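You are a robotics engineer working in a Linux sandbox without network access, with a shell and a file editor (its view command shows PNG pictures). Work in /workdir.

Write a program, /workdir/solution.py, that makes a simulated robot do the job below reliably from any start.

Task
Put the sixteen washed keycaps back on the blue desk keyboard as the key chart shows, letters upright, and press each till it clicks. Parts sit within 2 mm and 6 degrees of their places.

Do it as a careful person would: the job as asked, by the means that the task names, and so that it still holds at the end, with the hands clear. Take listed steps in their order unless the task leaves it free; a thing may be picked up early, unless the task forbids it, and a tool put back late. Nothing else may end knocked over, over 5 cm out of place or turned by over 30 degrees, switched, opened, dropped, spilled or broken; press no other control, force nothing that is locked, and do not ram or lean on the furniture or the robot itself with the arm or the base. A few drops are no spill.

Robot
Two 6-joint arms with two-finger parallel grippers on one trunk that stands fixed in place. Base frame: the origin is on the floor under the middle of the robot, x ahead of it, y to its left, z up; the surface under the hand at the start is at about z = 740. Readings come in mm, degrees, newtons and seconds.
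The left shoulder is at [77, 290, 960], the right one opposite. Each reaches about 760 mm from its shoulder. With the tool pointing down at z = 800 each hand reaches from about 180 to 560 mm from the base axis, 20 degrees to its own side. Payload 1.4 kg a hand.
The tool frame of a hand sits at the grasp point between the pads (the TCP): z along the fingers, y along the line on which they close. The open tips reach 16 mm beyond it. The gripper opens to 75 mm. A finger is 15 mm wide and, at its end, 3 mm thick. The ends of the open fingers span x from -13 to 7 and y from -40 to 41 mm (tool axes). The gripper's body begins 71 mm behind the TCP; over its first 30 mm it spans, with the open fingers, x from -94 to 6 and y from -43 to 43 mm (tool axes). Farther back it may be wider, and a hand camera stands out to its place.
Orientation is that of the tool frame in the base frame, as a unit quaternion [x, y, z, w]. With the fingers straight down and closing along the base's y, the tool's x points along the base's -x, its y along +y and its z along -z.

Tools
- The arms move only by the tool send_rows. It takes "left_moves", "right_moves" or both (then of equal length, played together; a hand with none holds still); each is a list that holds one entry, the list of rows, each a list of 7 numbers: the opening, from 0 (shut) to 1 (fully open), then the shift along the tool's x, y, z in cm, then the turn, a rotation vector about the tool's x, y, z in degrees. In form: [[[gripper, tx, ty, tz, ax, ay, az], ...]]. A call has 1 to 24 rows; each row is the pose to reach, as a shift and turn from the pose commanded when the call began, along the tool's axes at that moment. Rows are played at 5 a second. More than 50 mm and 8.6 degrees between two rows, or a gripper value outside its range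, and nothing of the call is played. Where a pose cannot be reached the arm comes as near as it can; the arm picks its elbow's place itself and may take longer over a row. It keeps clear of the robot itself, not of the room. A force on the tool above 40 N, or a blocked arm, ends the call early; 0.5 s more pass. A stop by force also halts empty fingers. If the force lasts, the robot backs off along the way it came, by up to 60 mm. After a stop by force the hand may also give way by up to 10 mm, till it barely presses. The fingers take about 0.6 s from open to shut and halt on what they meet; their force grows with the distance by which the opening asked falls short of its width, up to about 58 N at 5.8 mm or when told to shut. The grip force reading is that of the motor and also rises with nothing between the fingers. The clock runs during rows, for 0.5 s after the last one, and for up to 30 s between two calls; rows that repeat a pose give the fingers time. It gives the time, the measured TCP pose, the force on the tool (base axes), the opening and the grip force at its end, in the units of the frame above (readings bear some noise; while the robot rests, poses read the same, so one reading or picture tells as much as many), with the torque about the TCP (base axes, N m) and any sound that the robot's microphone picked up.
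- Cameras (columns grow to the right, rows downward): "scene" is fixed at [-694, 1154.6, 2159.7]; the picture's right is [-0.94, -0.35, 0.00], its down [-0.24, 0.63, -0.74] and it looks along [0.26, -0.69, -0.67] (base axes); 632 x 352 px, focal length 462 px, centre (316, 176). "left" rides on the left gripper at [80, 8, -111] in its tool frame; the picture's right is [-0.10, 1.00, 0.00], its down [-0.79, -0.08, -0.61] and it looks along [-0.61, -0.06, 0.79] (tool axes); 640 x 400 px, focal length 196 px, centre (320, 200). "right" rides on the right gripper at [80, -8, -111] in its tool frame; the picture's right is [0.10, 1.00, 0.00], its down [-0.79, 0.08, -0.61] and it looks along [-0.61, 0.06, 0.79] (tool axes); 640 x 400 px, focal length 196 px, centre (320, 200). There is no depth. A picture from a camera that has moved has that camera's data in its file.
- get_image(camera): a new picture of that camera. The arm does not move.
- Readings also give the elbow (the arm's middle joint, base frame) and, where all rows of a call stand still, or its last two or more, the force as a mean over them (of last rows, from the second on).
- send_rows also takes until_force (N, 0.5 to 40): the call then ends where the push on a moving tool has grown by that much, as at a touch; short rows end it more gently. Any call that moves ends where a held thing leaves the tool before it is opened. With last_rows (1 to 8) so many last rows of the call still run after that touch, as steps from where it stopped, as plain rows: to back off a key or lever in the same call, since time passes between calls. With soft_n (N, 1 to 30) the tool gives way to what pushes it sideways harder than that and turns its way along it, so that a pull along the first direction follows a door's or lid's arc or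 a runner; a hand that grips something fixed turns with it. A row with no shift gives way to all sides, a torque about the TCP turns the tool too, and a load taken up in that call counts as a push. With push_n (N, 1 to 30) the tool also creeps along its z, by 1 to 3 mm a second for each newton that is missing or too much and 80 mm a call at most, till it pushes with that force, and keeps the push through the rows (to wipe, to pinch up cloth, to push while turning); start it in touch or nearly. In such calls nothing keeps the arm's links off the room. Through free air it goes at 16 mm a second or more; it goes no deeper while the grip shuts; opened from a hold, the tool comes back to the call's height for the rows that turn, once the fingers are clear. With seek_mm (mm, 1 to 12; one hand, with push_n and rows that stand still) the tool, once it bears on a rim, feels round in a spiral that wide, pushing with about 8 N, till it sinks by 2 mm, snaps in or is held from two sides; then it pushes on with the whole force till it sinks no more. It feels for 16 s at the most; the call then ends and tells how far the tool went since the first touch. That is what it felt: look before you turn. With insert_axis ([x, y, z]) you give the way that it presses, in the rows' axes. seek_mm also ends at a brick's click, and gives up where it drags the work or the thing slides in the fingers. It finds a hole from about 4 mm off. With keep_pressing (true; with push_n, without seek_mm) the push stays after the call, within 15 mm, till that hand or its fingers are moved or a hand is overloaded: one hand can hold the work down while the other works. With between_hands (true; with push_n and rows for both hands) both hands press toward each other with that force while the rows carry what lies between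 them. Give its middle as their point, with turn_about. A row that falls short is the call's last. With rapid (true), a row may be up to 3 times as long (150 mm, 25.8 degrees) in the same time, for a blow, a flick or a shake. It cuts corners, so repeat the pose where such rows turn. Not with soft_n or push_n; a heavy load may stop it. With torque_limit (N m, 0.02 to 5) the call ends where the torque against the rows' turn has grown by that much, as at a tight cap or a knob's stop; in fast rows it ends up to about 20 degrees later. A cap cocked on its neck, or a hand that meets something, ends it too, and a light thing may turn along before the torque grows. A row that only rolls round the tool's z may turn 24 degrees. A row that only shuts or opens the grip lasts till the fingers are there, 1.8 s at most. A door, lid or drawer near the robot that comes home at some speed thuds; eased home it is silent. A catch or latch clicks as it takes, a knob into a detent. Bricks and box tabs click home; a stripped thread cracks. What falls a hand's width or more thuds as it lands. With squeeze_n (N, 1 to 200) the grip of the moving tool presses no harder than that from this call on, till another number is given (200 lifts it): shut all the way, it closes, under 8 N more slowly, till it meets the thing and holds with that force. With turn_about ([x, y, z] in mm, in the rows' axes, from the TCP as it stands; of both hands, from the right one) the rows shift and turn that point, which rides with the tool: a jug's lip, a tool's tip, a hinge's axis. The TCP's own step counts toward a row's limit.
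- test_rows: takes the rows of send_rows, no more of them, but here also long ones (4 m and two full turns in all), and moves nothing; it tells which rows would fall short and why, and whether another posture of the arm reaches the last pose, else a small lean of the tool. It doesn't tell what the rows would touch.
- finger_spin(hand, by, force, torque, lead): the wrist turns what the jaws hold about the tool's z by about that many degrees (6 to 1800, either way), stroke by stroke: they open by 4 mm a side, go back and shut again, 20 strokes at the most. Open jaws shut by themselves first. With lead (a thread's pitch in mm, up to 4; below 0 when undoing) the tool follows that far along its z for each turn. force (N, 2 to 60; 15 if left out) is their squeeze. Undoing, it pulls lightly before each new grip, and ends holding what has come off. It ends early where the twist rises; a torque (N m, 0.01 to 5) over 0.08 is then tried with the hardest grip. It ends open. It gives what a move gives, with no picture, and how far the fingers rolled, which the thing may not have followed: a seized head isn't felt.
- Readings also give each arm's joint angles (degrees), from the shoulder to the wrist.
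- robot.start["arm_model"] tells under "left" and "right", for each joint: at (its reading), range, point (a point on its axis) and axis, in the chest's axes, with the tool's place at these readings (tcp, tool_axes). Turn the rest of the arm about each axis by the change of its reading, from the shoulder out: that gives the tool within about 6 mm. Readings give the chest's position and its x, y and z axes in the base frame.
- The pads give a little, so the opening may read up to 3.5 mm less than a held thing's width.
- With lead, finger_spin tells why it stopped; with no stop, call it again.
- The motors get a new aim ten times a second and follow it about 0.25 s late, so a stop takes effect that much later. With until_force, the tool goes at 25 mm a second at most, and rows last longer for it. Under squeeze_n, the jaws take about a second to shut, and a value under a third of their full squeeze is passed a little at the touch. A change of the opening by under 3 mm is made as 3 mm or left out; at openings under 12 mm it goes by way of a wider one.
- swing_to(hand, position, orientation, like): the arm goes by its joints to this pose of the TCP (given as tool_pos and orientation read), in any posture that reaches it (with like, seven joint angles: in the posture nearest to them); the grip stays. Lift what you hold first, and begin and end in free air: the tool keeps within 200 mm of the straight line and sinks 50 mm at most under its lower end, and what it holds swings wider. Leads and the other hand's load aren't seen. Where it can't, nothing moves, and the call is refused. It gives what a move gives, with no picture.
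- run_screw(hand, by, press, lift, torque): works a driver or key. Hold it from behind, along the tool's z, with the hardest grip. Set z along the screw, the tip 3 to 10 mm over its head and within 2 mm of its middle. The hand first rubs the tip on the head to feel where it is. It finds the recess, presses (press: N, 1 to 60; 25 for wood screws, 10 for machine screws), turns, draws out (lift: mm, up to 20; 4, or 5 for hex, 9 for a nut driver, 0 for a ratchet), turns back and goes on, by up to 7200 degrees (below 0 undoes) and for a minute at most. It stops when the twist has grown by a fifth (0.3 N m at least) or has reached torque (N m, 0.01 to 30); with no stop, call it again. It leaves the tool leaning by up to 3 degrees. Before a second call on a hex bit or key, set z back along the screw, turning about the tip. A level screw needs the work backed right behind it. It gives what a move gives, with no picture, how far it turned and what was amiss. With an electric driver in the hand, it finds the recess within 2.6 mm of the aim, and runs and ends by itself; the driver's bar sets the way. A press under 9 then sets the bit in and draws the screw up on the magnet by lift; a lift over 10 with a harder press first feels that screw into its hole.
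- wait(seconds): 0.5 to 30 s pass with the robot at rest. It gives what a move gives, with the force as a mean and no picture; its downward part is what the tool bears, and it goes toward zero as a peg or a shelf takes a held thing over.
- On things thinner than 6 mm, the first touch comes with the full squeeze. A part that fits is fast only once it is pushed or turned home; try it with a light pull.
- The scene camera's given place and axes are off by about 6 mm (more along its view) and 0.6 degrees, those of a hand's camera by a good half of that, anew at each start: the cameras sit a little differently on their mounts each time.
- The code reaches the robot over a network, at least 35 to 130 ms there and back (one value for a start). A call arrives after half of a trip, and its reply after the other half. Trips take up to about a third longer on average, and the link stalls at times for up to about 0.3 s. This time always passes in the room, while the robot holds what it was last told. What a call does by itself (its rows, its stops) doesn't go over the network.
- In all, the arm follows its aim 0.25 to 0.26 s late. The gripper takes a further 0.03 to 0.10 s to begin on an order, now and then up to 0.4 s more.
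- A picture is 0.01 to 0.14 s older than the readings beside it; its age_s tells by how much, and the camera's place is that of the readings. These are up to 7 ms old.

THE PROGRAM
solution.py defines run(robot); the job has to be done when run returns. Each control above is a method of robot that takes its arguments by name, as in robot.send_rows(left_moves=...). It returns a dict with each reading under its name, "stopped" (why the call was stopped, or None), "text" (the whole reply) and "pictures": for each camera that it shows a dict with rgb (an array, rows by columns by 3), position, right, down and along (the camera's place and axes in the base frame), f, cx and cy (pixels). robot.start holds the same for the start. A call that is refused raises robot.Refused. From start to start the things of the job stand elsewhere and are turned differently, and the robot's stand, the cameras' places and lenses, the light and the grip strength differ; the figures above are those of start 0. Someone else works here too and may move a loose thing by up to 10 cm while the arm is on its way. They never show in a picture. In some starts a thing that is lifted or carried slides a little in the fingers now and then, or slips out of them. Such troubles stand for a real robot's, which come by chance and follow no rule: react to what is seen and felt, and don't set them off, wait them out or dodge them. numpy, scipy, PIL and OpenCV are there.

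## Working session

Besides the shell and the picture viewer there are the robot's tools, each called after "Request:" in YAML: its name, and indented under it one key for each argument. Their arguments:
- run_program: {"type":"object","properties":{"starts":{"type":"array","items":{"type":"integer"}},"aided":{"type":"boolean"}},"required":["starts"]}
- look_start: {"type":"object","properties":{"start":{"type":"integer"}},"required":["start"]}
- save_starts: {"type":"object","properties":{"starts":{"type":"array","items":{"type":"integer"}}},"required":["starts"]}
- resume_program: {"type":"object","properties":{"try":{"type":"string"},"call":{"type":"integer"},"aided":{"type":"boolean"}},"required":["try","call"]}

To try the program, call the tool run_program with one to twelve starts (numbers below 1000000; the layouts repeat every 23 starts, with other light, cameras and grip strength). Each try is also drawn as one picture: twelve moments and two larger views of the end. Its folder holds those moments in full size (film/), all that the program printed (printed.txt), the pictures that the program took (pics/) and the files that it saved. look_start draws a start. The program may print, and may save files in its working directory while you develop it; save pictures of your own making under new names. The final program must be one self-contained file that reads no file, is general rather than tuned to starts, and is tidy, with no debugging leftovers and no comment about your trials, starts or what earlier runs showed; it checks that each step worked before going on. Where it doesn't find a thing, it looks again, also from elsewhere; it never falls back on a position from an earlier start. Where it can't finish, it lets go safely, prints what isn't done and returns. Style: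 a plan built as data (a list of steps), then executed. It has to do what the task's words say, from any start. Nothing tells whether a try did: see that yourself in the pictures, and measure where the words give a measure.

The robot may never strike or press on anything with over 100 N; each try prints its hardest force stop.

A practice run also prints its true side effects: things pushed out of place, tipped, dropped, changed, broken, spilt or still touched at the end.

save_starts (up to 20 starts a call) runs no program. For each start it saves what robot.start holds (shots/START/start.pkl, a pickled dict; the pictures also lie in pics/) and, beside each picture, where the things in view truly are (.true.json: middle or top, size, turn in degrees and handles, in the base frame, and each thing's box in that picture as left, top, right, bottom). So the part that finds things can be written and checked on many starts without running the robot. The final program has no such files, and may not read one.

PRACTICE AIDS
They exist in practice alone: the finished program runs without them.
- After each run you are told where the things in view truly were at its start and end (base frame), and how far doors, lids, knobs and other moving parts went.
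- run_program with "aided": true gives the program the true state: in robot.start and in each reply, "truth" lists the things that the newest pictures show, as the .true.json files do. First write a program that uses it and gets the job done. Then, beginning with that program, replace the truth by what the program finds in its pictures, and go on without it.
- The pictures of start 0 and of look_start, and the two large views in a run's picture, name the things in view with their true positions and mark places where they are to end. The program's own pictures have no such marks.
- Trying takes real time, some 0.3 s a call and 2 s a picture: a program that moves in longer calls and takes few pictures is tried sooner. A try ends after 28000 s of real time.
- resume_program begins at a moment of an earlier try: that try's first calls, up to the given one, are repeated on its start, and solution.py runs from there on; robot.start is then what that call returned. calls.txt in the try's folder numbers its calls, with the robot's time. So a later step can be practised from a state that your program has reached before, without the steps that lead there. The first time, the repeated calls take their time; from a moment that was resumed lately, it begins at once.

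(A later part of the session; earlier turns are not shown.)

```bash
cd /workdir; python3 dev/sum.py $(ls runs | grep "^$(ls runs | tail -1 | cut -c1-3)") | cut -c1-330 | grep -v "^inspect@[0-9]*: v[0-9]$"; grep -h "  draw" runs/053_*/out.txt | cut -c1-140
```

```text
===== 053_start27 [654 1421s] done real 1135 missing ['Tab']
Tab@400:>draw>reach(stopped in row 4 (left hand): the held t@417) r-12>ins>sight(REACH@435)>put
Tab@579:(no hand can get at it@579) v1(no hand can get at it@582) v1(no hand can get at it@585) v1(no hand can get at it@588) v1(no hand can get at it@591) v1(no hand can get at it@594)
Tab@601:(no hand can get at it@601) v1(no hand can get at it@605) v1(no hand can get at it@608) v1(no hand can get at it@611) v1(no hand can get at it@614) v1(no hand can get at it@617) v1(no hand can get at it@620) v1(no hand can get at it@623) v1(no hand can get at it@626) v1(no hand can get at it@629) v1(no hand can get at it
Tab@635: v1(no hand can get at it@638) v1(no hand can get at it@641) v1(no hand can get at it@644) v1(no hand can get at it@647) v1(no hand can get at it@650) v1(no hand can get at it@653) | plain 15
===== 053_start39 [1133 2540s] done real 1818 missing []
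W@491: l43(GRIP@523) v2 r43s-28>put r27>ins OK
B@623: r43s14>put r-12>ins OK
Space@701:>drag>drag>drag v3 r-27>ins(SLIP@779)>litter>reach>put v30(TAKEN@887)>put(TAKEN@889)>put v1 r12>ins OK
R@931:>drag v1 r38>ins OK
7@985:>drag v2 r43t180>put v1 r12t102>put v1 r47t102>put v1 r20>ins OK
inspect@1132: | plain 11
===== 053_start50 [715 1628s] done real 1199 missing ['Tab']
Tab@461:>draw>reach(stopped in row 10 (left hand): the held @473) r-12>ins>sight(KBD@492)>put v2
Tab@640:(no hand can get at it@640) v1(no hand can get at it@643) v1(no hand can get at it@646) v1(no hand can get at it@649) v1(no hand can get at it@652) v1(no hand can get at it@655)
Tab@662:(no hand can get at it@662) v1(no hand can get at it@666) v1(no hand can get at it@669) v1(no hand can get at it@672) v1(no hand can get at it@675) v1(no hand can get at it@678) v1(no hand can get at it@681) v1(no hand can get at it@684) v1(no hand can get at it@687) v1(no hand can get at it@690) v1(no hand can get at it
Tab@696: v1(no hand can get at it@699) v1(no hand can get at it@702) v1(no hand can get at it@705) v1(no hand can get at it@708) v1(no hand can get at it@711) v1(no hand can get at it@714) | plain 15
===== 053_start62 [962 2308s] done real 1641 missing []
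W@382: l43(the hand does not get down to it@427) l43(gone) v1 r43s-28>put r27>ins OK
B@524: r43s14>put r-12>ins OK
Space@594:>drag>drag>drag>drag>drag>drag>drag v9 r-12>ins OK
R@780:>drag(FORCE@806) v1 r43s14>put(SLIP@823) v1 r33>ins OK
7@875:>drag v1 l47>put r27>ins OK
inspect@961: | plain 11
===== 053_start66 32s] done real 2033 missing ['Back', 'Enter', 'P', 'G', 'C', 'B', 'M', '3', '7']
(the right fingers do not show clearly@65) v31
Back@169: r20(GRIP@182) v5 r20(GRIP@216) v4 r20(GRIP@241)
W@242: r27(GRIP@253) v1 r12>put(SLIP@276) v1
P@280: r-12(GRIP@291) v1
G@322: r12(GRIP@335) v1 r20(GRIP@349) v1 r12(GRIP@363)
K@364: r12(GRIP@375) v1 l20>ins OK
B@408: r27(GRIP@425) v1 r27(GRIP@439) v1
3@443: r27(GRIP@455) v1
7@459: r20(GRIP@474) v1 r20(FORCE@490)
Space@491:>drag v1 l12>ins OK
Back@604: v4 r20(GRIP@633) v1 r20(GRIP@653) v10 r20(GRIP@699)
Enter@700: r38>put r12(GRIP@755) v1 r20(stopped in row 2 (right hand): the held @768) r12(GRIP@783)
W@784: r27(GRIP@794) v1 r12>put(SLIP@822) v1 l12>ins OK
Y@909: l-12>put r12(GRIP@939) v1 r20(GRIP@954) v1 l20>ins OK
P@982: r-12(GRIP@993) v1 r12(GRIP@1026) v1 l12>put r-12(stopped in row 1 (right hand): the held @1066)
G@1067: r12(GRIP@1079) v1 r20(GRIP@1093) v1 l27(the hand does not get down to it@1123)
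C@1124: r38(GRIP@1167) v1 l43(the hand does not get down to it@1198) r38(GRIP@1217)
B@1218: r27(GRIP@1231) v1 r27(GRIP@1247) v1 r27(GRIP@1264)
M@1265: r27(GRIP@1278) v1 l33(the hand does not get down to it@1307) r33(stopped in row 3 (right hand): the held @1318)
3@1319: r27(GRIP@1331) v1 r12(GRIP@1346) v1 r12>put(SLIP@1361)
7@1361: r20(GRIP@1373) v1 r20(GRIP@1392) v1 l12(the hand does not get down to it@1422)
  File "solution.py", line 2138, in run
    try: _run(_Robot(robot))
         ~~~~^^^^^^^^^^^^^^^
  File "solution.py", line 2030, in run
    step(job, *arguments)
    ~~~~^^^^^^^^^^^^^^^^^
  File "solution.py", line 2066, in g
    try: r = f(s, *a, **k)
             ~^^^^^^^^^^^^
  File "solution.py", line 1989, in seat
    self.make_move(key, move, failed)
    ~~~~~~~~~~~~~~^^^^^^^^^^^^^^^^^^^
  File "solution.py", line 2066, in g
    try: r = f(s, *a, **k)
             ~^^^^^^^^^^^^
  File "solution.py", line 1971, in make_move
    getattr(self, move.action)(arm, key, move)
    ~~~~~~~~~~~~~~~~~~~~~~~~~~^^^^^^^^^^^^^^^^
  File "solution.py", line 2066, in g
    try: r = f(s, *a, **k)
             ~^^^^^^^^^^^^
  File "solution.py", line 1887, in carry
    self.set_down(arm, move.goal)
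    ~~~~~~~~~~~~~^^^^^^^^^^^^^^^^
  File "solution.py", line 2066, in g
    try: r = f(s, *a, **k)
             ~^^^^^^^^^^^^
  File "solution.py", line 1796, in set_down
    arm.travel(above, above[2, 3], step=25)
    ~~~~~~~~~~^^^^^^^^^^^^^^^^^^^^^^^^^^^^^
  File "solution.py", line 1162, in travel
    self.play(self.route(T, height, step))
    ~~~~~~~~~^^^^^^^^^^^^^^^^^^^^^^^^^^^^^
  File "solution.py", line 1094, in play
    reply = self.robot.send_rows(**self.rows(path[:24]), **options)
  File "solution.py", line 2051, in g
    if _S['n'] > MAXCALLS: raise RuntimeError('too many calls')
                           ^^^^^^^^^^^^^^^^^^^^^^^^^^^^^^^^^^^^
RuntimeError: too many calls
Back@1423: r20(GRIP@1437) v3 r20(GRIP@1460) v1 r20(GRIP@1479) v1 r-12>put | plain 3
===== 053_start73 501 3384s] done real 2184 missing ['Tab', 'Enter', 'R', 'Y', 'P', 'D', 'M', '7']
(the left fingers do not show clearly@55) v21
Enter@188: l12(GRIP@201) v1 l-12(GRIP@217) v1 l-12(GRIP@236)
R@263: l-12(GRIP@275) v1
Y@281: l20(GRIP@291) v1 l20(GRIP@305) v1 l12>put l-12(GRIP@343)
P@344: l20(stopped in row 3 (left hand): the held t@354) r-20>ins(SLIP@371)>litter>reach>put v25 l47t180(GRIP@501)
D@502: l-12(stopped in row 1 (left hand): the held t@511) l-12(GRIP@524) v1 l33(stopped in row 2 (left hand): the held t@536)
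M@592: l12(GRIP@604) v1 l12(GRIP@618) v1 l20(GRIP@632)
Tab@658:>draw>reach>draw>reach>draw>reach>draw>reach>draw>reach>draw>reach>draw>reach>draw>reach>draw>reach v9
Enter@883: l12(GRIP@895) v1 l-12(GRIP@913) v1 l12(GRIP@931)
R@932: l-12(stopped in row 1 (left hand): the held t@942) l-12(GRIP@958) v1 l33(GRIP@977)
Y@978: l-12(GRIP@988) v1 l20(GRIP@1002) v1 l-12(GRIP@1016)
P@1017: l47t180>put(TAKEN@1035)>put(TAKEN@1038)>put(TAKEN@1040)>put v1 l47t180>put v1 l38t102>put v1 l12(GRIP@1102) v1 l12(GRIP@1116)
D@1117: l-12(GRIP@1128) v1 l-12(GRIP@1143) v1 l33(GRIP@1158)
C@1205: l27(stopped in row 1 (left hand): the held t@1216) r38>put r-12>ins OK
M@1263: l12(GRIP@1277) v1 l12(GRIP@1291) v1 l20(GRIP@1306)
7@1307: r43(gone) v1 l47s-14>put l-12(GRIP@1346) v1 l20(GRIP@1361)
  File "solution.py", line 2138, in run
    try: _run(_Robot(robot))
         ~~~~^^^^^^^^^^^^^^^
  File "solution.py", line 2030, in run
    step(job, *arguments)
    ~~~~^^^^^^^^^^^^^^^^^
  File "solution.py", line 2066, in g
    try: r = f(s, *a, **k)
             ~^^^^^^^^^^^^
  File "solution.py", line 1989, in seat
    self.make_move(key, move, failed)
    ~~~~~~~~~~~~~~^^^^^^^^^^^^^^^^^^^
  File "solution.py", line 2066, in g
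    try: r = f(s, *a, **k)
             ~^^^^^^^^^^^^
  File "solution.py", line 1971, in make_move
    getattr(self, move.action)(arm, key, move)
    ~~~~~~~~~~~~~~~~~~~~~~~~~~^^^^^^^^^^^^^^^^
  File "solution.py", line 2066, in g
    try: r = f(s, *a, **k)
             ~^^^^^^^^^^^^
  File "solution.py", line 1910, in draw_keyboard
    self.withdraw(arm)
    ~~~~~~~~~~~~~^^^^^
  File "solution.py", line 2066, in g
    try: r = f(s, *a, **k)
             ~^^^^^^^^^^^^
  File "solution.py", line 1784, in withdraw
    self.release(arm, opening, (0, 0, 12), squeeze_n=1)
    ~~~~~~~~~~~~^^^^^^^^^^^^^^^^^^^^^^^^^^^^^^^^^^^^^^^
  File "solution.py", line 2066, in g
    try: r = f(s, *a, **k)
             ~^^^^^^^^^^^^
  File "solution.py", line 1775, in release
    arm.set_opening(opening, **options)
    ~~~~~~~~~~~~~~~^^^^^^^^^^^^^^^^^^^^
  File "solution.py", line 2066, in g
    try: r = f(s, *a, **k)
             ~^^^^^^^^^^^^
  File "solution.py", line 1121, in set_opening
    self.play([backward(self.side, self.command)] * 3, **options)
    ~~~~~~~~~^^^^^^^^^^^^^^^^^^^^^^^^^^^^^^^^^^^^^^^^^^^^^^^^^^^^
  File "solution.py", line 1094, in play
    reply = self.robot.send_rows(**self.rows(path[:24]), **options)
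  File "solution.py", line 2051, in g
    if _S['n'] > MAXCALLS: raise RuntimeError('too many calls')
                           ^^^^^^^^^^^^^^^^^^^^^^^^^^^^^^^^^^^^
RuntimeError: too many calls
Tab@1362:>draw>reach>draw>reach>draw>reach>draw>reach>draw>reach>draw>reach | plain 7
===== 053_start85 [1163 2909s] done real 1931 missing []
W@241: l43(GRIP@265) v8 r43s-28>put l-20>ins OK
Y@343: r-27>ins>sight(REACH@374)>put r12>put(TAKEN@398)>put r12>put(TAKEN@419)>put
Space@665:>drag>drag>drag v5 r-27>ins OK
R@766:>drag>drag>drag v2(gone)>drag v6(gone)>drag>draw>reach v7(stopped in row 9 (right hand): the held @901) l47(gone) v1 l47(gone) v1 l47(gone)
Y@923:(the arm could not go there@924) r12>put r33>ins OK
7@970:>drag>drag>drag v4 l43>put r33>ins OK
R@1105:>drag v1 l38>ins OK
inspect@1150: | plain 11
===== 053_start96 [1183 2761s] done real 1908 missing ['Tab']
Y@219: l12>ins(SLIP@233) v1 l47t180>put v1
D@296: l-12>ins(SLIP@311) v1
Tab@427:>draw>reach(stopped in row 7 (left hand): the held t@441) r-12>ins>sight(KBD@460)>put v1
Y@475: l38t102>put v1 l-12>ins OK
D@522: l-33t102>put v1 l-12>ins OK
G@565: r33>put r-12>ins(NOREST@647)>put r-20>ins(NOREST@706)>put r20>ins(NOREST@798)>put
7@853: r38>put r-12>ins(SLIP@950)>reach>ins v1 OK
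Tab@982:(no hand can get at it@982) v1(no hand can get at it@986) v1(no hand can get at it@989) v1(no hand can get at it@992) v1(no hand can get at it@995) v1(no hand can get at it@998)
G@998: r-12>ins(SLIP@1009) v1 r47t180>put v1 l38t102>put v9 l27>ins OK
Tab@1130:(no hand can get at it@1130) v1(no hand can get at it@1134) v1(no hand can get at it@1137) v1(no hand can get at it@1140) v1(no hand can get at it@1143) v1(no hand can get at it@1146) v1(no hand can get at it@1149) v1(no hand can get at it@1152) v1(no hand can get at it@1155) v1(no hand can get at it@1158) v1(no hand ca
Tab@1164: v1(no hand can get at it@1167) v1(no hand can get at it@1170) v1(no hand can get at it@1173) v1(no hand can get at it@1176) v1(no hand can get at it@1179) v1(no hand can get at it@1182) | plain 11
[401 906s]   draw left p12 s0 w18 [36.  0.] ([289.0, 2.0, 753.0], 38.0, 0, [740.0, 766.0])
[462 1112s]   draw left p-12 s0 w18 [36.  0.] ([289.0, 3.0, 753.0], 38.0, 0, [740.0, 766.0])
[659 1367s]   draw left p12 s0 w18 [36.  0.] ([289.0, 2.0, 753.0], 38.0, 0, [740.0, 766.0])
[682 1422s]   drawn [-1.79  1.08] ([289.0, 2.0, 753.0], 38.0, 0, [740.0, 766.0])
[682 1422s]   draw left p12 s0 w18 [36.  0.] ([289.0, 2.0, 753.0], 38.0, 0, [740.0, 766.0])
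[705 1483s]   drawn [-2.37  1.63] ([289.0, 2.0, 753.0], 38.0, 0, [740.0, 766.0])
[705 1483s]   draw left p12 s0 w18 [36.  0.] ([289.0, 2.0, 753.0], 38.0, 0, [740.0, 766.0])
[733 1559s]   drawn [-2.88  2.01] ([289.0, 2.0, 753.0], 38.0, 0, [740.0, 766.0])
[733 1559s]   draw left p12 s0 w18 [36.  0.] ([289.0, 2.0, 753.0], 38.0, 0, [740.0, 766.0])
[757 1624s]   drawn [-3.54  2.31] ([289.0, 2.0, 753.0], 38.0, 0, [740.0, 766.0])
[757 1624s]   draw left p12 s0 w18 [36.  0.] ([289.0, 2.0, 753.0], 38.0, 0, [740.0, 766.0])
[782 1690s]   drawn [-4.    3.25] ([289.0, 2.0, 753.0], 38.0, 0, [740.0, 766.0])
[782 1690s]   draw left p12 s0 w18 [36.  0.] ([289.0, 2.0, 753.0], 38.0, 0, [740.0, 766.0])
[805 1752s]   drawn [-4.3   3.72] ([289.0, 2.0, 753.0], 38.0, 0, [740.0, 766.0])
[805 1752s]   draw left p12 s0 w18 [36.  0.] ([289.0, 2.0, 753.0], 38.0, 0, [740.0, 766.0])
[833 1828s]   drawn [-4.68  3.86] ([289.0, 2.0, 753.0], 38.0, 0, [740.0, 766.0])
[833 1828s]   draw left p12 s0 w18 [36.  0.] ([289.0, 2.0, 753.0], 38.0, 0, [740.0, 766.0])
[860 1899s]   drawn [-4.71  3.98] ([289.0, 2.0, 753.0], 38.0, 0, [740.0, 766.0])
[860 1899s]   draw left p12 s0 w18 [36.  0.] ([289.0, 2.0, 753.0], 38.0, 0, [740.0, 766.0])
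[883 1960s]   drawn [-5.18  3.97] ([289.0, 2.0, 753.0], 38.0, 0, [740.0, 766.0])
[1362 3001s]   draw left p12 s0 w18 [36.  0.] ([289.0, 2.0, 753.0], 38.0, 0, [740.0, 766.0])
[1388 3070s]   drawn [-5.74  3.2 ] ([289.0, 2.0, 753.0], 38.0, 0, [740.0, 766.0])
[1388 3070s]   draw left p12 s0 w18 [36.  0.] ([289.0, 2.0, 753.0], 38.0, 0, [740.0, 766.0])
[1412 3135s]   drawn [-6.17  3.57] ([289.0, 2.0, 753.0], 38.0, 0, [740.0, 766.0])
[1412 3135s]   draw left p12 s0 w18 [36.  0.] ([289.0, 2.0, 753.0], 38.0, 0, [740.0, 766.0])
[1436 3200s]   drawn [-7.08  3.94] ([289.0, 2.0, 753.0], 38.0, 0, [740.0, 766.0])
[1436 3200s]   draw left p12 s0 w18 [36.  0.] ([289.0, 2.0, 753.0], 38.0, 0, [740.0, 766.0])
[1460 3266s]   drawn [-7.81  3.99] ([289.0, 2.0, 753.0], 38.0, 0, [740.0, 766.0])
[1460 3266s]   draw left p12 s0 w18 [36.  0.] ([289.0, 2.0, 753.0], 38.0, 0, [740.0, 766.0])
[1485 3334s]   drawn [-8.2   4.24] ([289.0, 2.0, 753.0], 38.0, 0, [740.0, 766.0])
[1485 3334s]   draw left p12 s0 w18 [36.  0.] ([289.0, 2.0, 753.0], 38.0, 0, [740.0, 766.0])
[884 2199s]   draw right p27 s0 w18 [  0. -22.] ([533.0, -45.0, 753.0], -89.0, 0, [740.0, 766.0])
[428 978s]   draw left p-12 s0 w18 [36.  0.] ([289.0, 2.0, 753.0], 38.0, 0, [740.0, 766.0])
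```

```bash
cd /workdir; wc -l src/*.py; cat src/p1_base.py
```

```text
  370 src/p1_base.py
  357 src/p2_vision.py
  251 src/p3_scene.py
  180 src/p4_arm.py
  360 src/p5_plan.py
  482 src/p6_job.py
 2000 total
"""Put the sixteen washed keycaps back on the keyboard and press each till it clicks.

The hand cameras find the keyboard and read the loose caps. A Kalman filter learns from every
picture how far each arm truly lies from its readings. Each cap is gripped by two side faces,
carried low to its stem and pushed down till it clicks.

Units are mm, degrees and newtons; a pose is a 4 x 4 matrix. A hand's pose is that of its tip, the
middle of the fingers' ends. A cap's frame lies in its open base, x along the legend and z up.
"""
import base64
import contextlib
import copy
import itertools
import math
from collections import namedtuple

import cv2
import numpy as np
from scipy.ndimage import map_coordinates
from scipy.spatial.transform import Rotation
from scipy.special import ndtr

# ---------------------------------------------------------------- the keyboard and its caps

TABLE = 740.0
KEY_TOPS = 766.0
KEY_PITCH = 19.05
BOARD_HALF = (149.0, 54.0)
KEYS_HALF = (143, 48)
CAP_HEIGHT = 11.0
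CAP_TAPER = 2.3
CAP_WALL = 1.3

CHART = (
    "Esc 1 2 3 4 5 6 7 8 9 0 - = Back:2",
    "Tab:1.5 Q W E R T Y U I O P [ ] \\:1.5",
    "Caps:1.75 A S D F G H J K L ; ' Enter:2.25",
    "Shift:2.25 Z X C V B N M , . / RShift:2.75",
    "Ctrl:1.25 Fn:1.25 Alt:1.25 Space:6.25 RAlt:1.25 RFn:1.25 Menu:1.25 RCtrl:1.25",
)
WASHED = "Space Tab Back Enter W R Y P D G K C B M 3 7".split()

# All legends as they lie on the keyboard: a one-bit PNG of SHEET_SCALE pixels a millimetre.
SHEET_SCALE = 3
SHEET_PNG = """
@SHEET@
"""

Key = namedtuple("Key", "name x y half colour legend")


def read_chart():
    """Each key's place on the keyboard, half length, colour and legend."""
    png = np.frombuffer(base64.b64decode(SHEET_PNG), np.uint8)
    sheet = cv2.imdecode(png, cv2.IMREAD_GRAYSCALE).astype(np.float32) / 255
    sheet = cv2.GaussianBlur(sheet, (0, 0), 0.45 * SHEET_SCALE)
    keys = {}
    for row, line in enumerate(CHART):
        left = -7.5
        for word in line.split():
            name, _, units = word.partition(":")
            units = float(units or 1)
            x, y = (left + units / 2) * KEY_PITCH, (2 - row) * KEY_PITCH
            half = (units * KEY_PITCH - 1.05) / 2
            colour = "orange" if name in ("Esc", "Enter") else "cream" if units in (1, 6.25) else "grey"
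            size = (2 * round(SHEET_SCALE * min(half - 3.5, 12.5)) + 1, 11 * SHEET_SCALE)
            centre = ((sheet.shape[1] - 1) / 2 + x * SHEET_SCALE, (sheet.shape[0] - 1) / 2 - y * SHEET_SCALE)
            legend = None if name == "Space" else cv2.getRectSubPix(sheet, size, centre)
            keys[name] = Key(name, x, y, half, colour, legend)
            left += units
    return keys


KEYS = read_chart()


def is_bar(key):
    """Whether this is the space bar, which is blank and too long to be gripped by its ends."""
    return key.legend is None


class Trouble(Exception):
    """A step did not work."""


class CapGone(Trouble):
    """A cap does not show anywhere."""


class KeyboardGone(Trouble):
    """The keyboard does not show where it should."""


# ---------------------------------------------------------------- geometry

def nudge(v):
    """The pose of a shift v[:3] and a rotation vector v[3:]."""
    T = np.eye(4)
    T[:3, :3] = cv2.Rodrigues(np.radians(v[3:]))[0]
    T[:3, 3] = v[:3]
    return T


def shift(x=0.0, y=0.0, z=0.0):
    T = np.eye(4)
    T[:3, 3] = x, y, z
    return T


def turn(axis, angle):
    i, j = {"x": (1, 2), "y": (2, 0), "z": (0, 1)}[axis]
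    c, s = math.cos(math.radians(angle)), math.sin(math.radians(angle))
    T = np.eye(4)
    T[i, i], T[i, j], T[j, i], T[j, j] = c, -s, s, c
    return T


def level(x, y, z, yaw):
    return shift(x, y, z) @ turn("z", yaw)


def inverse(T):
    U = np.eye(4)
    U[:3, :3] = T[:3, :3].T
    U[:3, 3] = -T[:3, 3] @ T[:3, :3]
    return U


def apply(T, points):
    return np.asarray(points, float) @ T[:3, :3].T + T[:3, 3]


def between(A, B):
    """The shift and rotation vector that lead from pose A to pose B, in A's axes."""
    T = inverse(A) @ B
    return np.r_[T[:3, 3], np.degrees(cv2.Rodrigues(T[:3, :3])[0].ravel())]


def heading(T):
    return math.degrees(math.atan2(T[1, 0], T[0, 0]))


def length(v):
    return float(np.linalg.norm(v))


def first(option):
    return option[0]


def cheapest(options, count):
    """Of options that begin with their cost, so many of the cheapest that are possible at all."""
    return sorted((option for option in options if option[0] < math.inf), key=first)[:count]


def box(xs, ys, zs):
    return np.array(list(itertools.product(xs, ys, zs)), float)


def box_distance(points, T, half, radii=0.0):
    """The distance from the nearest of the points, or of balls round them, to a box with its middle at T."""
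    outside = np.abs(apply(inverse(T), points)) - half
    return float((np.linalg.norm(np.maximum(outside, 0), axis=1) + np.minimum(outside.max(1), 0) - radii).min())


def cap_corners(key, margin=0.0):
    """The four corners of the cap's base, then those of its top."""
    ring = np.array([(-1, -1), (1, -1), (1, 1), (-1, 1)])
    base = np.array([key.half, 9.0]) + margin
    return np.r_[np.c_[ring * base, np.zeros(4)], np.c_[ring * (base - CAP_TAPER), np.full(4, CAP_HEIGHT)]]


def jacobian(function, x, step):
    value = function(x)
    columns = [(function(x + d) - value) / d.sum() for d in np.eye(len(x)) * step]
    return value, np.array(columns).T


def robust_fit(residuals, spread, rounds=8):
    """The parameters, expected within `spread` of zero, that make the residuals small.

    The residuals are in units of their noise; large ones count less. Also gives their mean cost.
    """
    spread = np.asarray(spread, float)
    x = np.zeros(len(spread))
    for _ in range(rounds):
        r, J = jacobian(residuals, x, 0.03)
        weighted = J.T / (1 + (r / 2) ** 2)
        step = np.linalg.solve(weighted @ J + np.diag(spread ** -2), weighted @ r + x / spread ** 2)
        x -= step / max(1.0, np.abs(step[:3]).max() / 8)
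        if np.abs(step).max() < 0.03:
            break
    return x, float(np.log1p((residuals(x) / 2) ** 2).mean())


# ---------------------------------------------------------------- the arms' kinematics

SIDES = {"left": 1, "right": -1}
DOWN = turn("y", 180)
TCP_TO_TIP = shift(2, 0, 16)
WRIST_TO_TIP = shift(44, 0, 166.3) @ TCP_TO_TIP
SHOULDER = {side: np.array([60.0, 300.0 * sign, 960.0]) for side, sign in SIDES.items()}
SHOULDER_OFFSET, UPPER_ARM, FOREARM, WRIST = 20.0, 264.0, math.hypot(245, 60), 74.0
STRAIGHT_ELBOW = math.degrees(math.atan2(60, 245))
JOINT_LOW = np.array([-148, -88, STRAIGHT_ELBOW, -88, 2, -118])
JOINT_HIGH = np.array([173, 118, 175, 88, 178, 118])

# The boxes of the trunk, and the balls (x, y, z, radius) in the tip's frame that the arm keeps out of them.
TRUNK = [(shift(0, 0, 826), (160, 450, 33)), *((shift(*place[:2], 900), (58, 45, 120)) for place in SHOULDER.values())]
HAND_BALLS = np.array([(x, sign * y, z, radius) for sign in (1, -1) for x, y, z, radius in (
    (-8, 8, -8, 19), (-4, 29, -71, 14), (-46, 16, -66, 24), (-79, 20, -87, 27), (84, 2, -138, 17), (-43, 0, -199, 35))])


def link_angles(q):
    """Upper arm and forearm from straight up, the wrist from straight down, in radians."""
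    return math.radians(q[1]), math.radians(q[1] + q[2] - STRAIGHT_ELBOW), math.radians(q[1] + q[2] + q[3] - 180)


def forward(side, q):
    """The tip's pose at these six joint angles."""
    sign = SIDES[side]
    upper, fore, wrist = link_angles(q)
    out = SHOULDER_OFFSET + UPPER_ARM * math.sin(upper) + FOREARM * math.sin(fore) - WRIST * math.sin(wrist)
    up = UPPER_ARM * math.cos(upper) + FOREARM * math.cos(fore) - WRIST * math.cos(wrist)
    return (level(*SHOULDER[side], -sign * q[0]) @ shift(out, 0, up) @ turn("y", math.degrees(wrist))
            @ turn("x", sign * (q[4] - 90)) @ turn("z", sign * q[5]) @ DOWN @ WRIST_TO_TIP)


def backward(side, T):
    """The joint angles for this pose of the tip; out of reach, the elbow comes out straight."""
    sign = SIDES[side]
    x, y, z = T[:3, 3] - T[:3, :3] @ WRIST_TO_TIP[:3, 3] - SHOULDER[side]
    swing = math.degrees(math.atan2(y, x))
    M = turn("z", -swing) @ T @ DOWN
    wrist = math.atan2(M[0, 2], M[2, 2])
    out = math.hypot(x, y) - SHOULDER_OFFSET + WRIST * math.sin(wrist)
    up = z + WRIST * math.cos(wrist)
    cosine = (out ** 2 + up ** 2 - UPPER_ARM ** 2 - FOREARM ** 2) / (2 * UPPER_ARM * FOREARM)
    bend = math.acos(max(-1.0, min(1.0, cosine)))
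    upper = math.degrees(math.atan2(out, up) - math.atan2(FOREARM * math.sin(bend), UPPER_ARM + FOREARM * math.cos(bend)))
    elbow = math.degrees(bend) + STRAIGHT_ELBOW
    return np.array([-sign * swing, upper, elbow, math.degrees(wrist) + 180 - upper - elbow,
                     90 - sign * math.degrees(math.asin(max(-1.0, min(1.0, M[1, 2])))),
                     sign * math.degrees(math.atan2(M[1, 0], M[1, 1]))])


def joint_room(q):
    """Degrees to the nearest limit of a joint."""
    return float(min((q - JOINT_LOW).min(), (JOINT_HIGH - q).min()))


def trunk_room(side, q):
    """How far the hand is from the robot's own body at these joint angles, as the arm itself reckons."""
    centres = apply(forward(side, q), HAND_BALLS[:, :3])
    return min(box_distance(centres, *block, HAND_BALLS[:, 3]) for block in TRUNK)


# ---------------------------------------------------------------- where arms and things truly are

class Estimate:
    """A Kalman filter over both arms' errors and the places of the keyboard and the caps.

    An arm's errors are its joints' offsets, their sag, a shift of its base, a shift of its hand, and
    a remainder that holds only near the present posture. A thing has x, y and a turn about z.
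    """

    ARM_SPREAD = np.array([2, 2, 2, 2, 2, 2] + [1, 1, 1] + [6, 6, 6, 0.2, 0.2, 0.2]
                          + [1, 1, 1, 0.4, 0.4, 0.4] + [0.8, 0.8, 0.8, 0.15, 0.15, 0.15])
    REMAINDER = slice(21, 27)

    def __init__(self):
        sizes = dict.fromkeys(SIDES, len(self.ARM_SPREAD)) | dict.fromkeys(["keyboard", *WASHED], 3)
        ends = np.cumsum(list(sizes.values()))
        self.index = {name: np.arange(end - size, end) for (name, size), end in zip(sizes.items(), ends)}
        self.x = np.zeros(ends[-1])
        self.P = np.diag(np.r_[self.ARM_SPREAD, self.ARM_SPREAD, np.ones(3 + 3 * len(WASHED))] ** 2)
        self.placed = {}
        self.fallen = set()
        self.posture = {}

    @staticmethod
    def joint_errors(q, errors):
        upper, fore, wrist = map(math.sin, link_angles(q))
        return errors[:6] + np.r_[0, errors[6:9] * (upper + fore - 1.2, fore - 0.8, -2 * wrist), 0, 0]

    def tip(self, side, q, errors=None):
        """Where the tip truly is at these joint readings."""
        e = self.x[self.index[side]] if errors is None else errors
        return nudge(e[9:15]) @ forward(side, q + self.joint_errors(q, e)) @ nudge(e[15:21] + e[self.REMAINDER])

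    def joints(self, side, T):
        """The joint readings at which the tip truly is at this pose."""
        e = self.x[self.index[side]]
        q = backward(side, inverse(nudge(e[9:15])) @ T @ inverse(nudge(e[15:21] + e[self.REMAINDER])))
        return q - self.joint_errors(q - e[:6], e)

    def pose(self, name, offset=None):
        x, y, yaw = self.x[self.index[name]] if offset is None else offset
        T = turn("z", yaw) @ self.placed[name]
        T[:3, 3] = self.placed[name][:3, 3] + (x, y, 0)
        return T

    def put(self, name, T, spread=30.0):
        """Forget where the thing was; it is now at about this pose."""
        i = self.index[name]
        self.placed[name] = T
        self.x[i] = self.P[i, :] = self.P[:, i] = 0
        self.loosen(name, spread)

    def lose(self, name, T):
        """The thing has fallen from about this pose."""
        self.put(name, shift(*T[:2, 3], TABLE))
        self.fallen.add(name)

    def loosen(self, name, spread):
        i = self.index[name]
        self.P[i, i] += np.array([1, 1, 0.25]) * spread ** 2

    def moved(self, side, q):
        """The remainder of an arm's error fades as its posture changes."""
        keep = 0.98 * math.exp(-length(q - self.posture.get(side, q)) / 40)
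        i = self.index[side][self.REMAINDER]
        self.x[i] *= keep
        self.P[i, :] *= keep
        self.P[:, i] *= keep
        self.P[i, i] += (1 - keep ** 2) * self.ARM_SPREAD[self.REMAINDER] ** 2
        self.posture[side] = q

    def update(self, index, residuals, gate=math.inf):
        """Take in residuals, in units of their noise, unless they surprise by more than `gate`."""
        before = x = self.x[index]
        for _ in range(4):
            r, J = jacobian(residuals, x, 0.01)
            innovation = J @ (x - before) - r
            cross = self.P[:, index] @ J.T
            S = J @ cross[index] + np.eye(len(r))
            weights = np.linalg.solve(S, innovation)
            x = before + cross[index] @ weights
        if (x - before) @ J.T @ weights > gate:
            return False
        self.x += cross @ weights
        self.P -= cross @ np.linalg.solve(S, cross.T)
        self.P = (self.P + self.P.T) / 2
        return True

    def feel(self, side, q, point, height):
        """Take in that this point of the hand is at this height."""
        self.update(self.index[side], lambda e: (apply(self.tip(side, q, e), [point])[:, 2] - height) / 0.6, gate=30)

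    def see(self, picture, name, rough, points, pixels, noise):
        """Take in that these points of a thing show at these pixels.

        If that cannot be where the thing was, it has been moved to about the pose `rough`.
        """
        def residuals(x):
            camera = self.tip(picture.side, picture.q, x[:-3]) @ picture.mount
            return (picture.project(inverse(camera) @ self.pose(name, x[-3:]), points) - pixels).ravel() / noise

        index = np.r_[self.index[picture.side], self.index[name]]
        if name in self.placed:
            change = between(self.pose(name), rough)
            if length(change[:3]) < 70 and length(change[3:]) < 20 and self.update(index, residuals, gate=30):
                return True
        kept = self.x.copy(), self.P.copy(), dict(self.placed)
        self.put(name, rough)
        if self.update(index, residuals, gate=60):
            return True
        self.x, self.P, self.placed = kept
        return False
```

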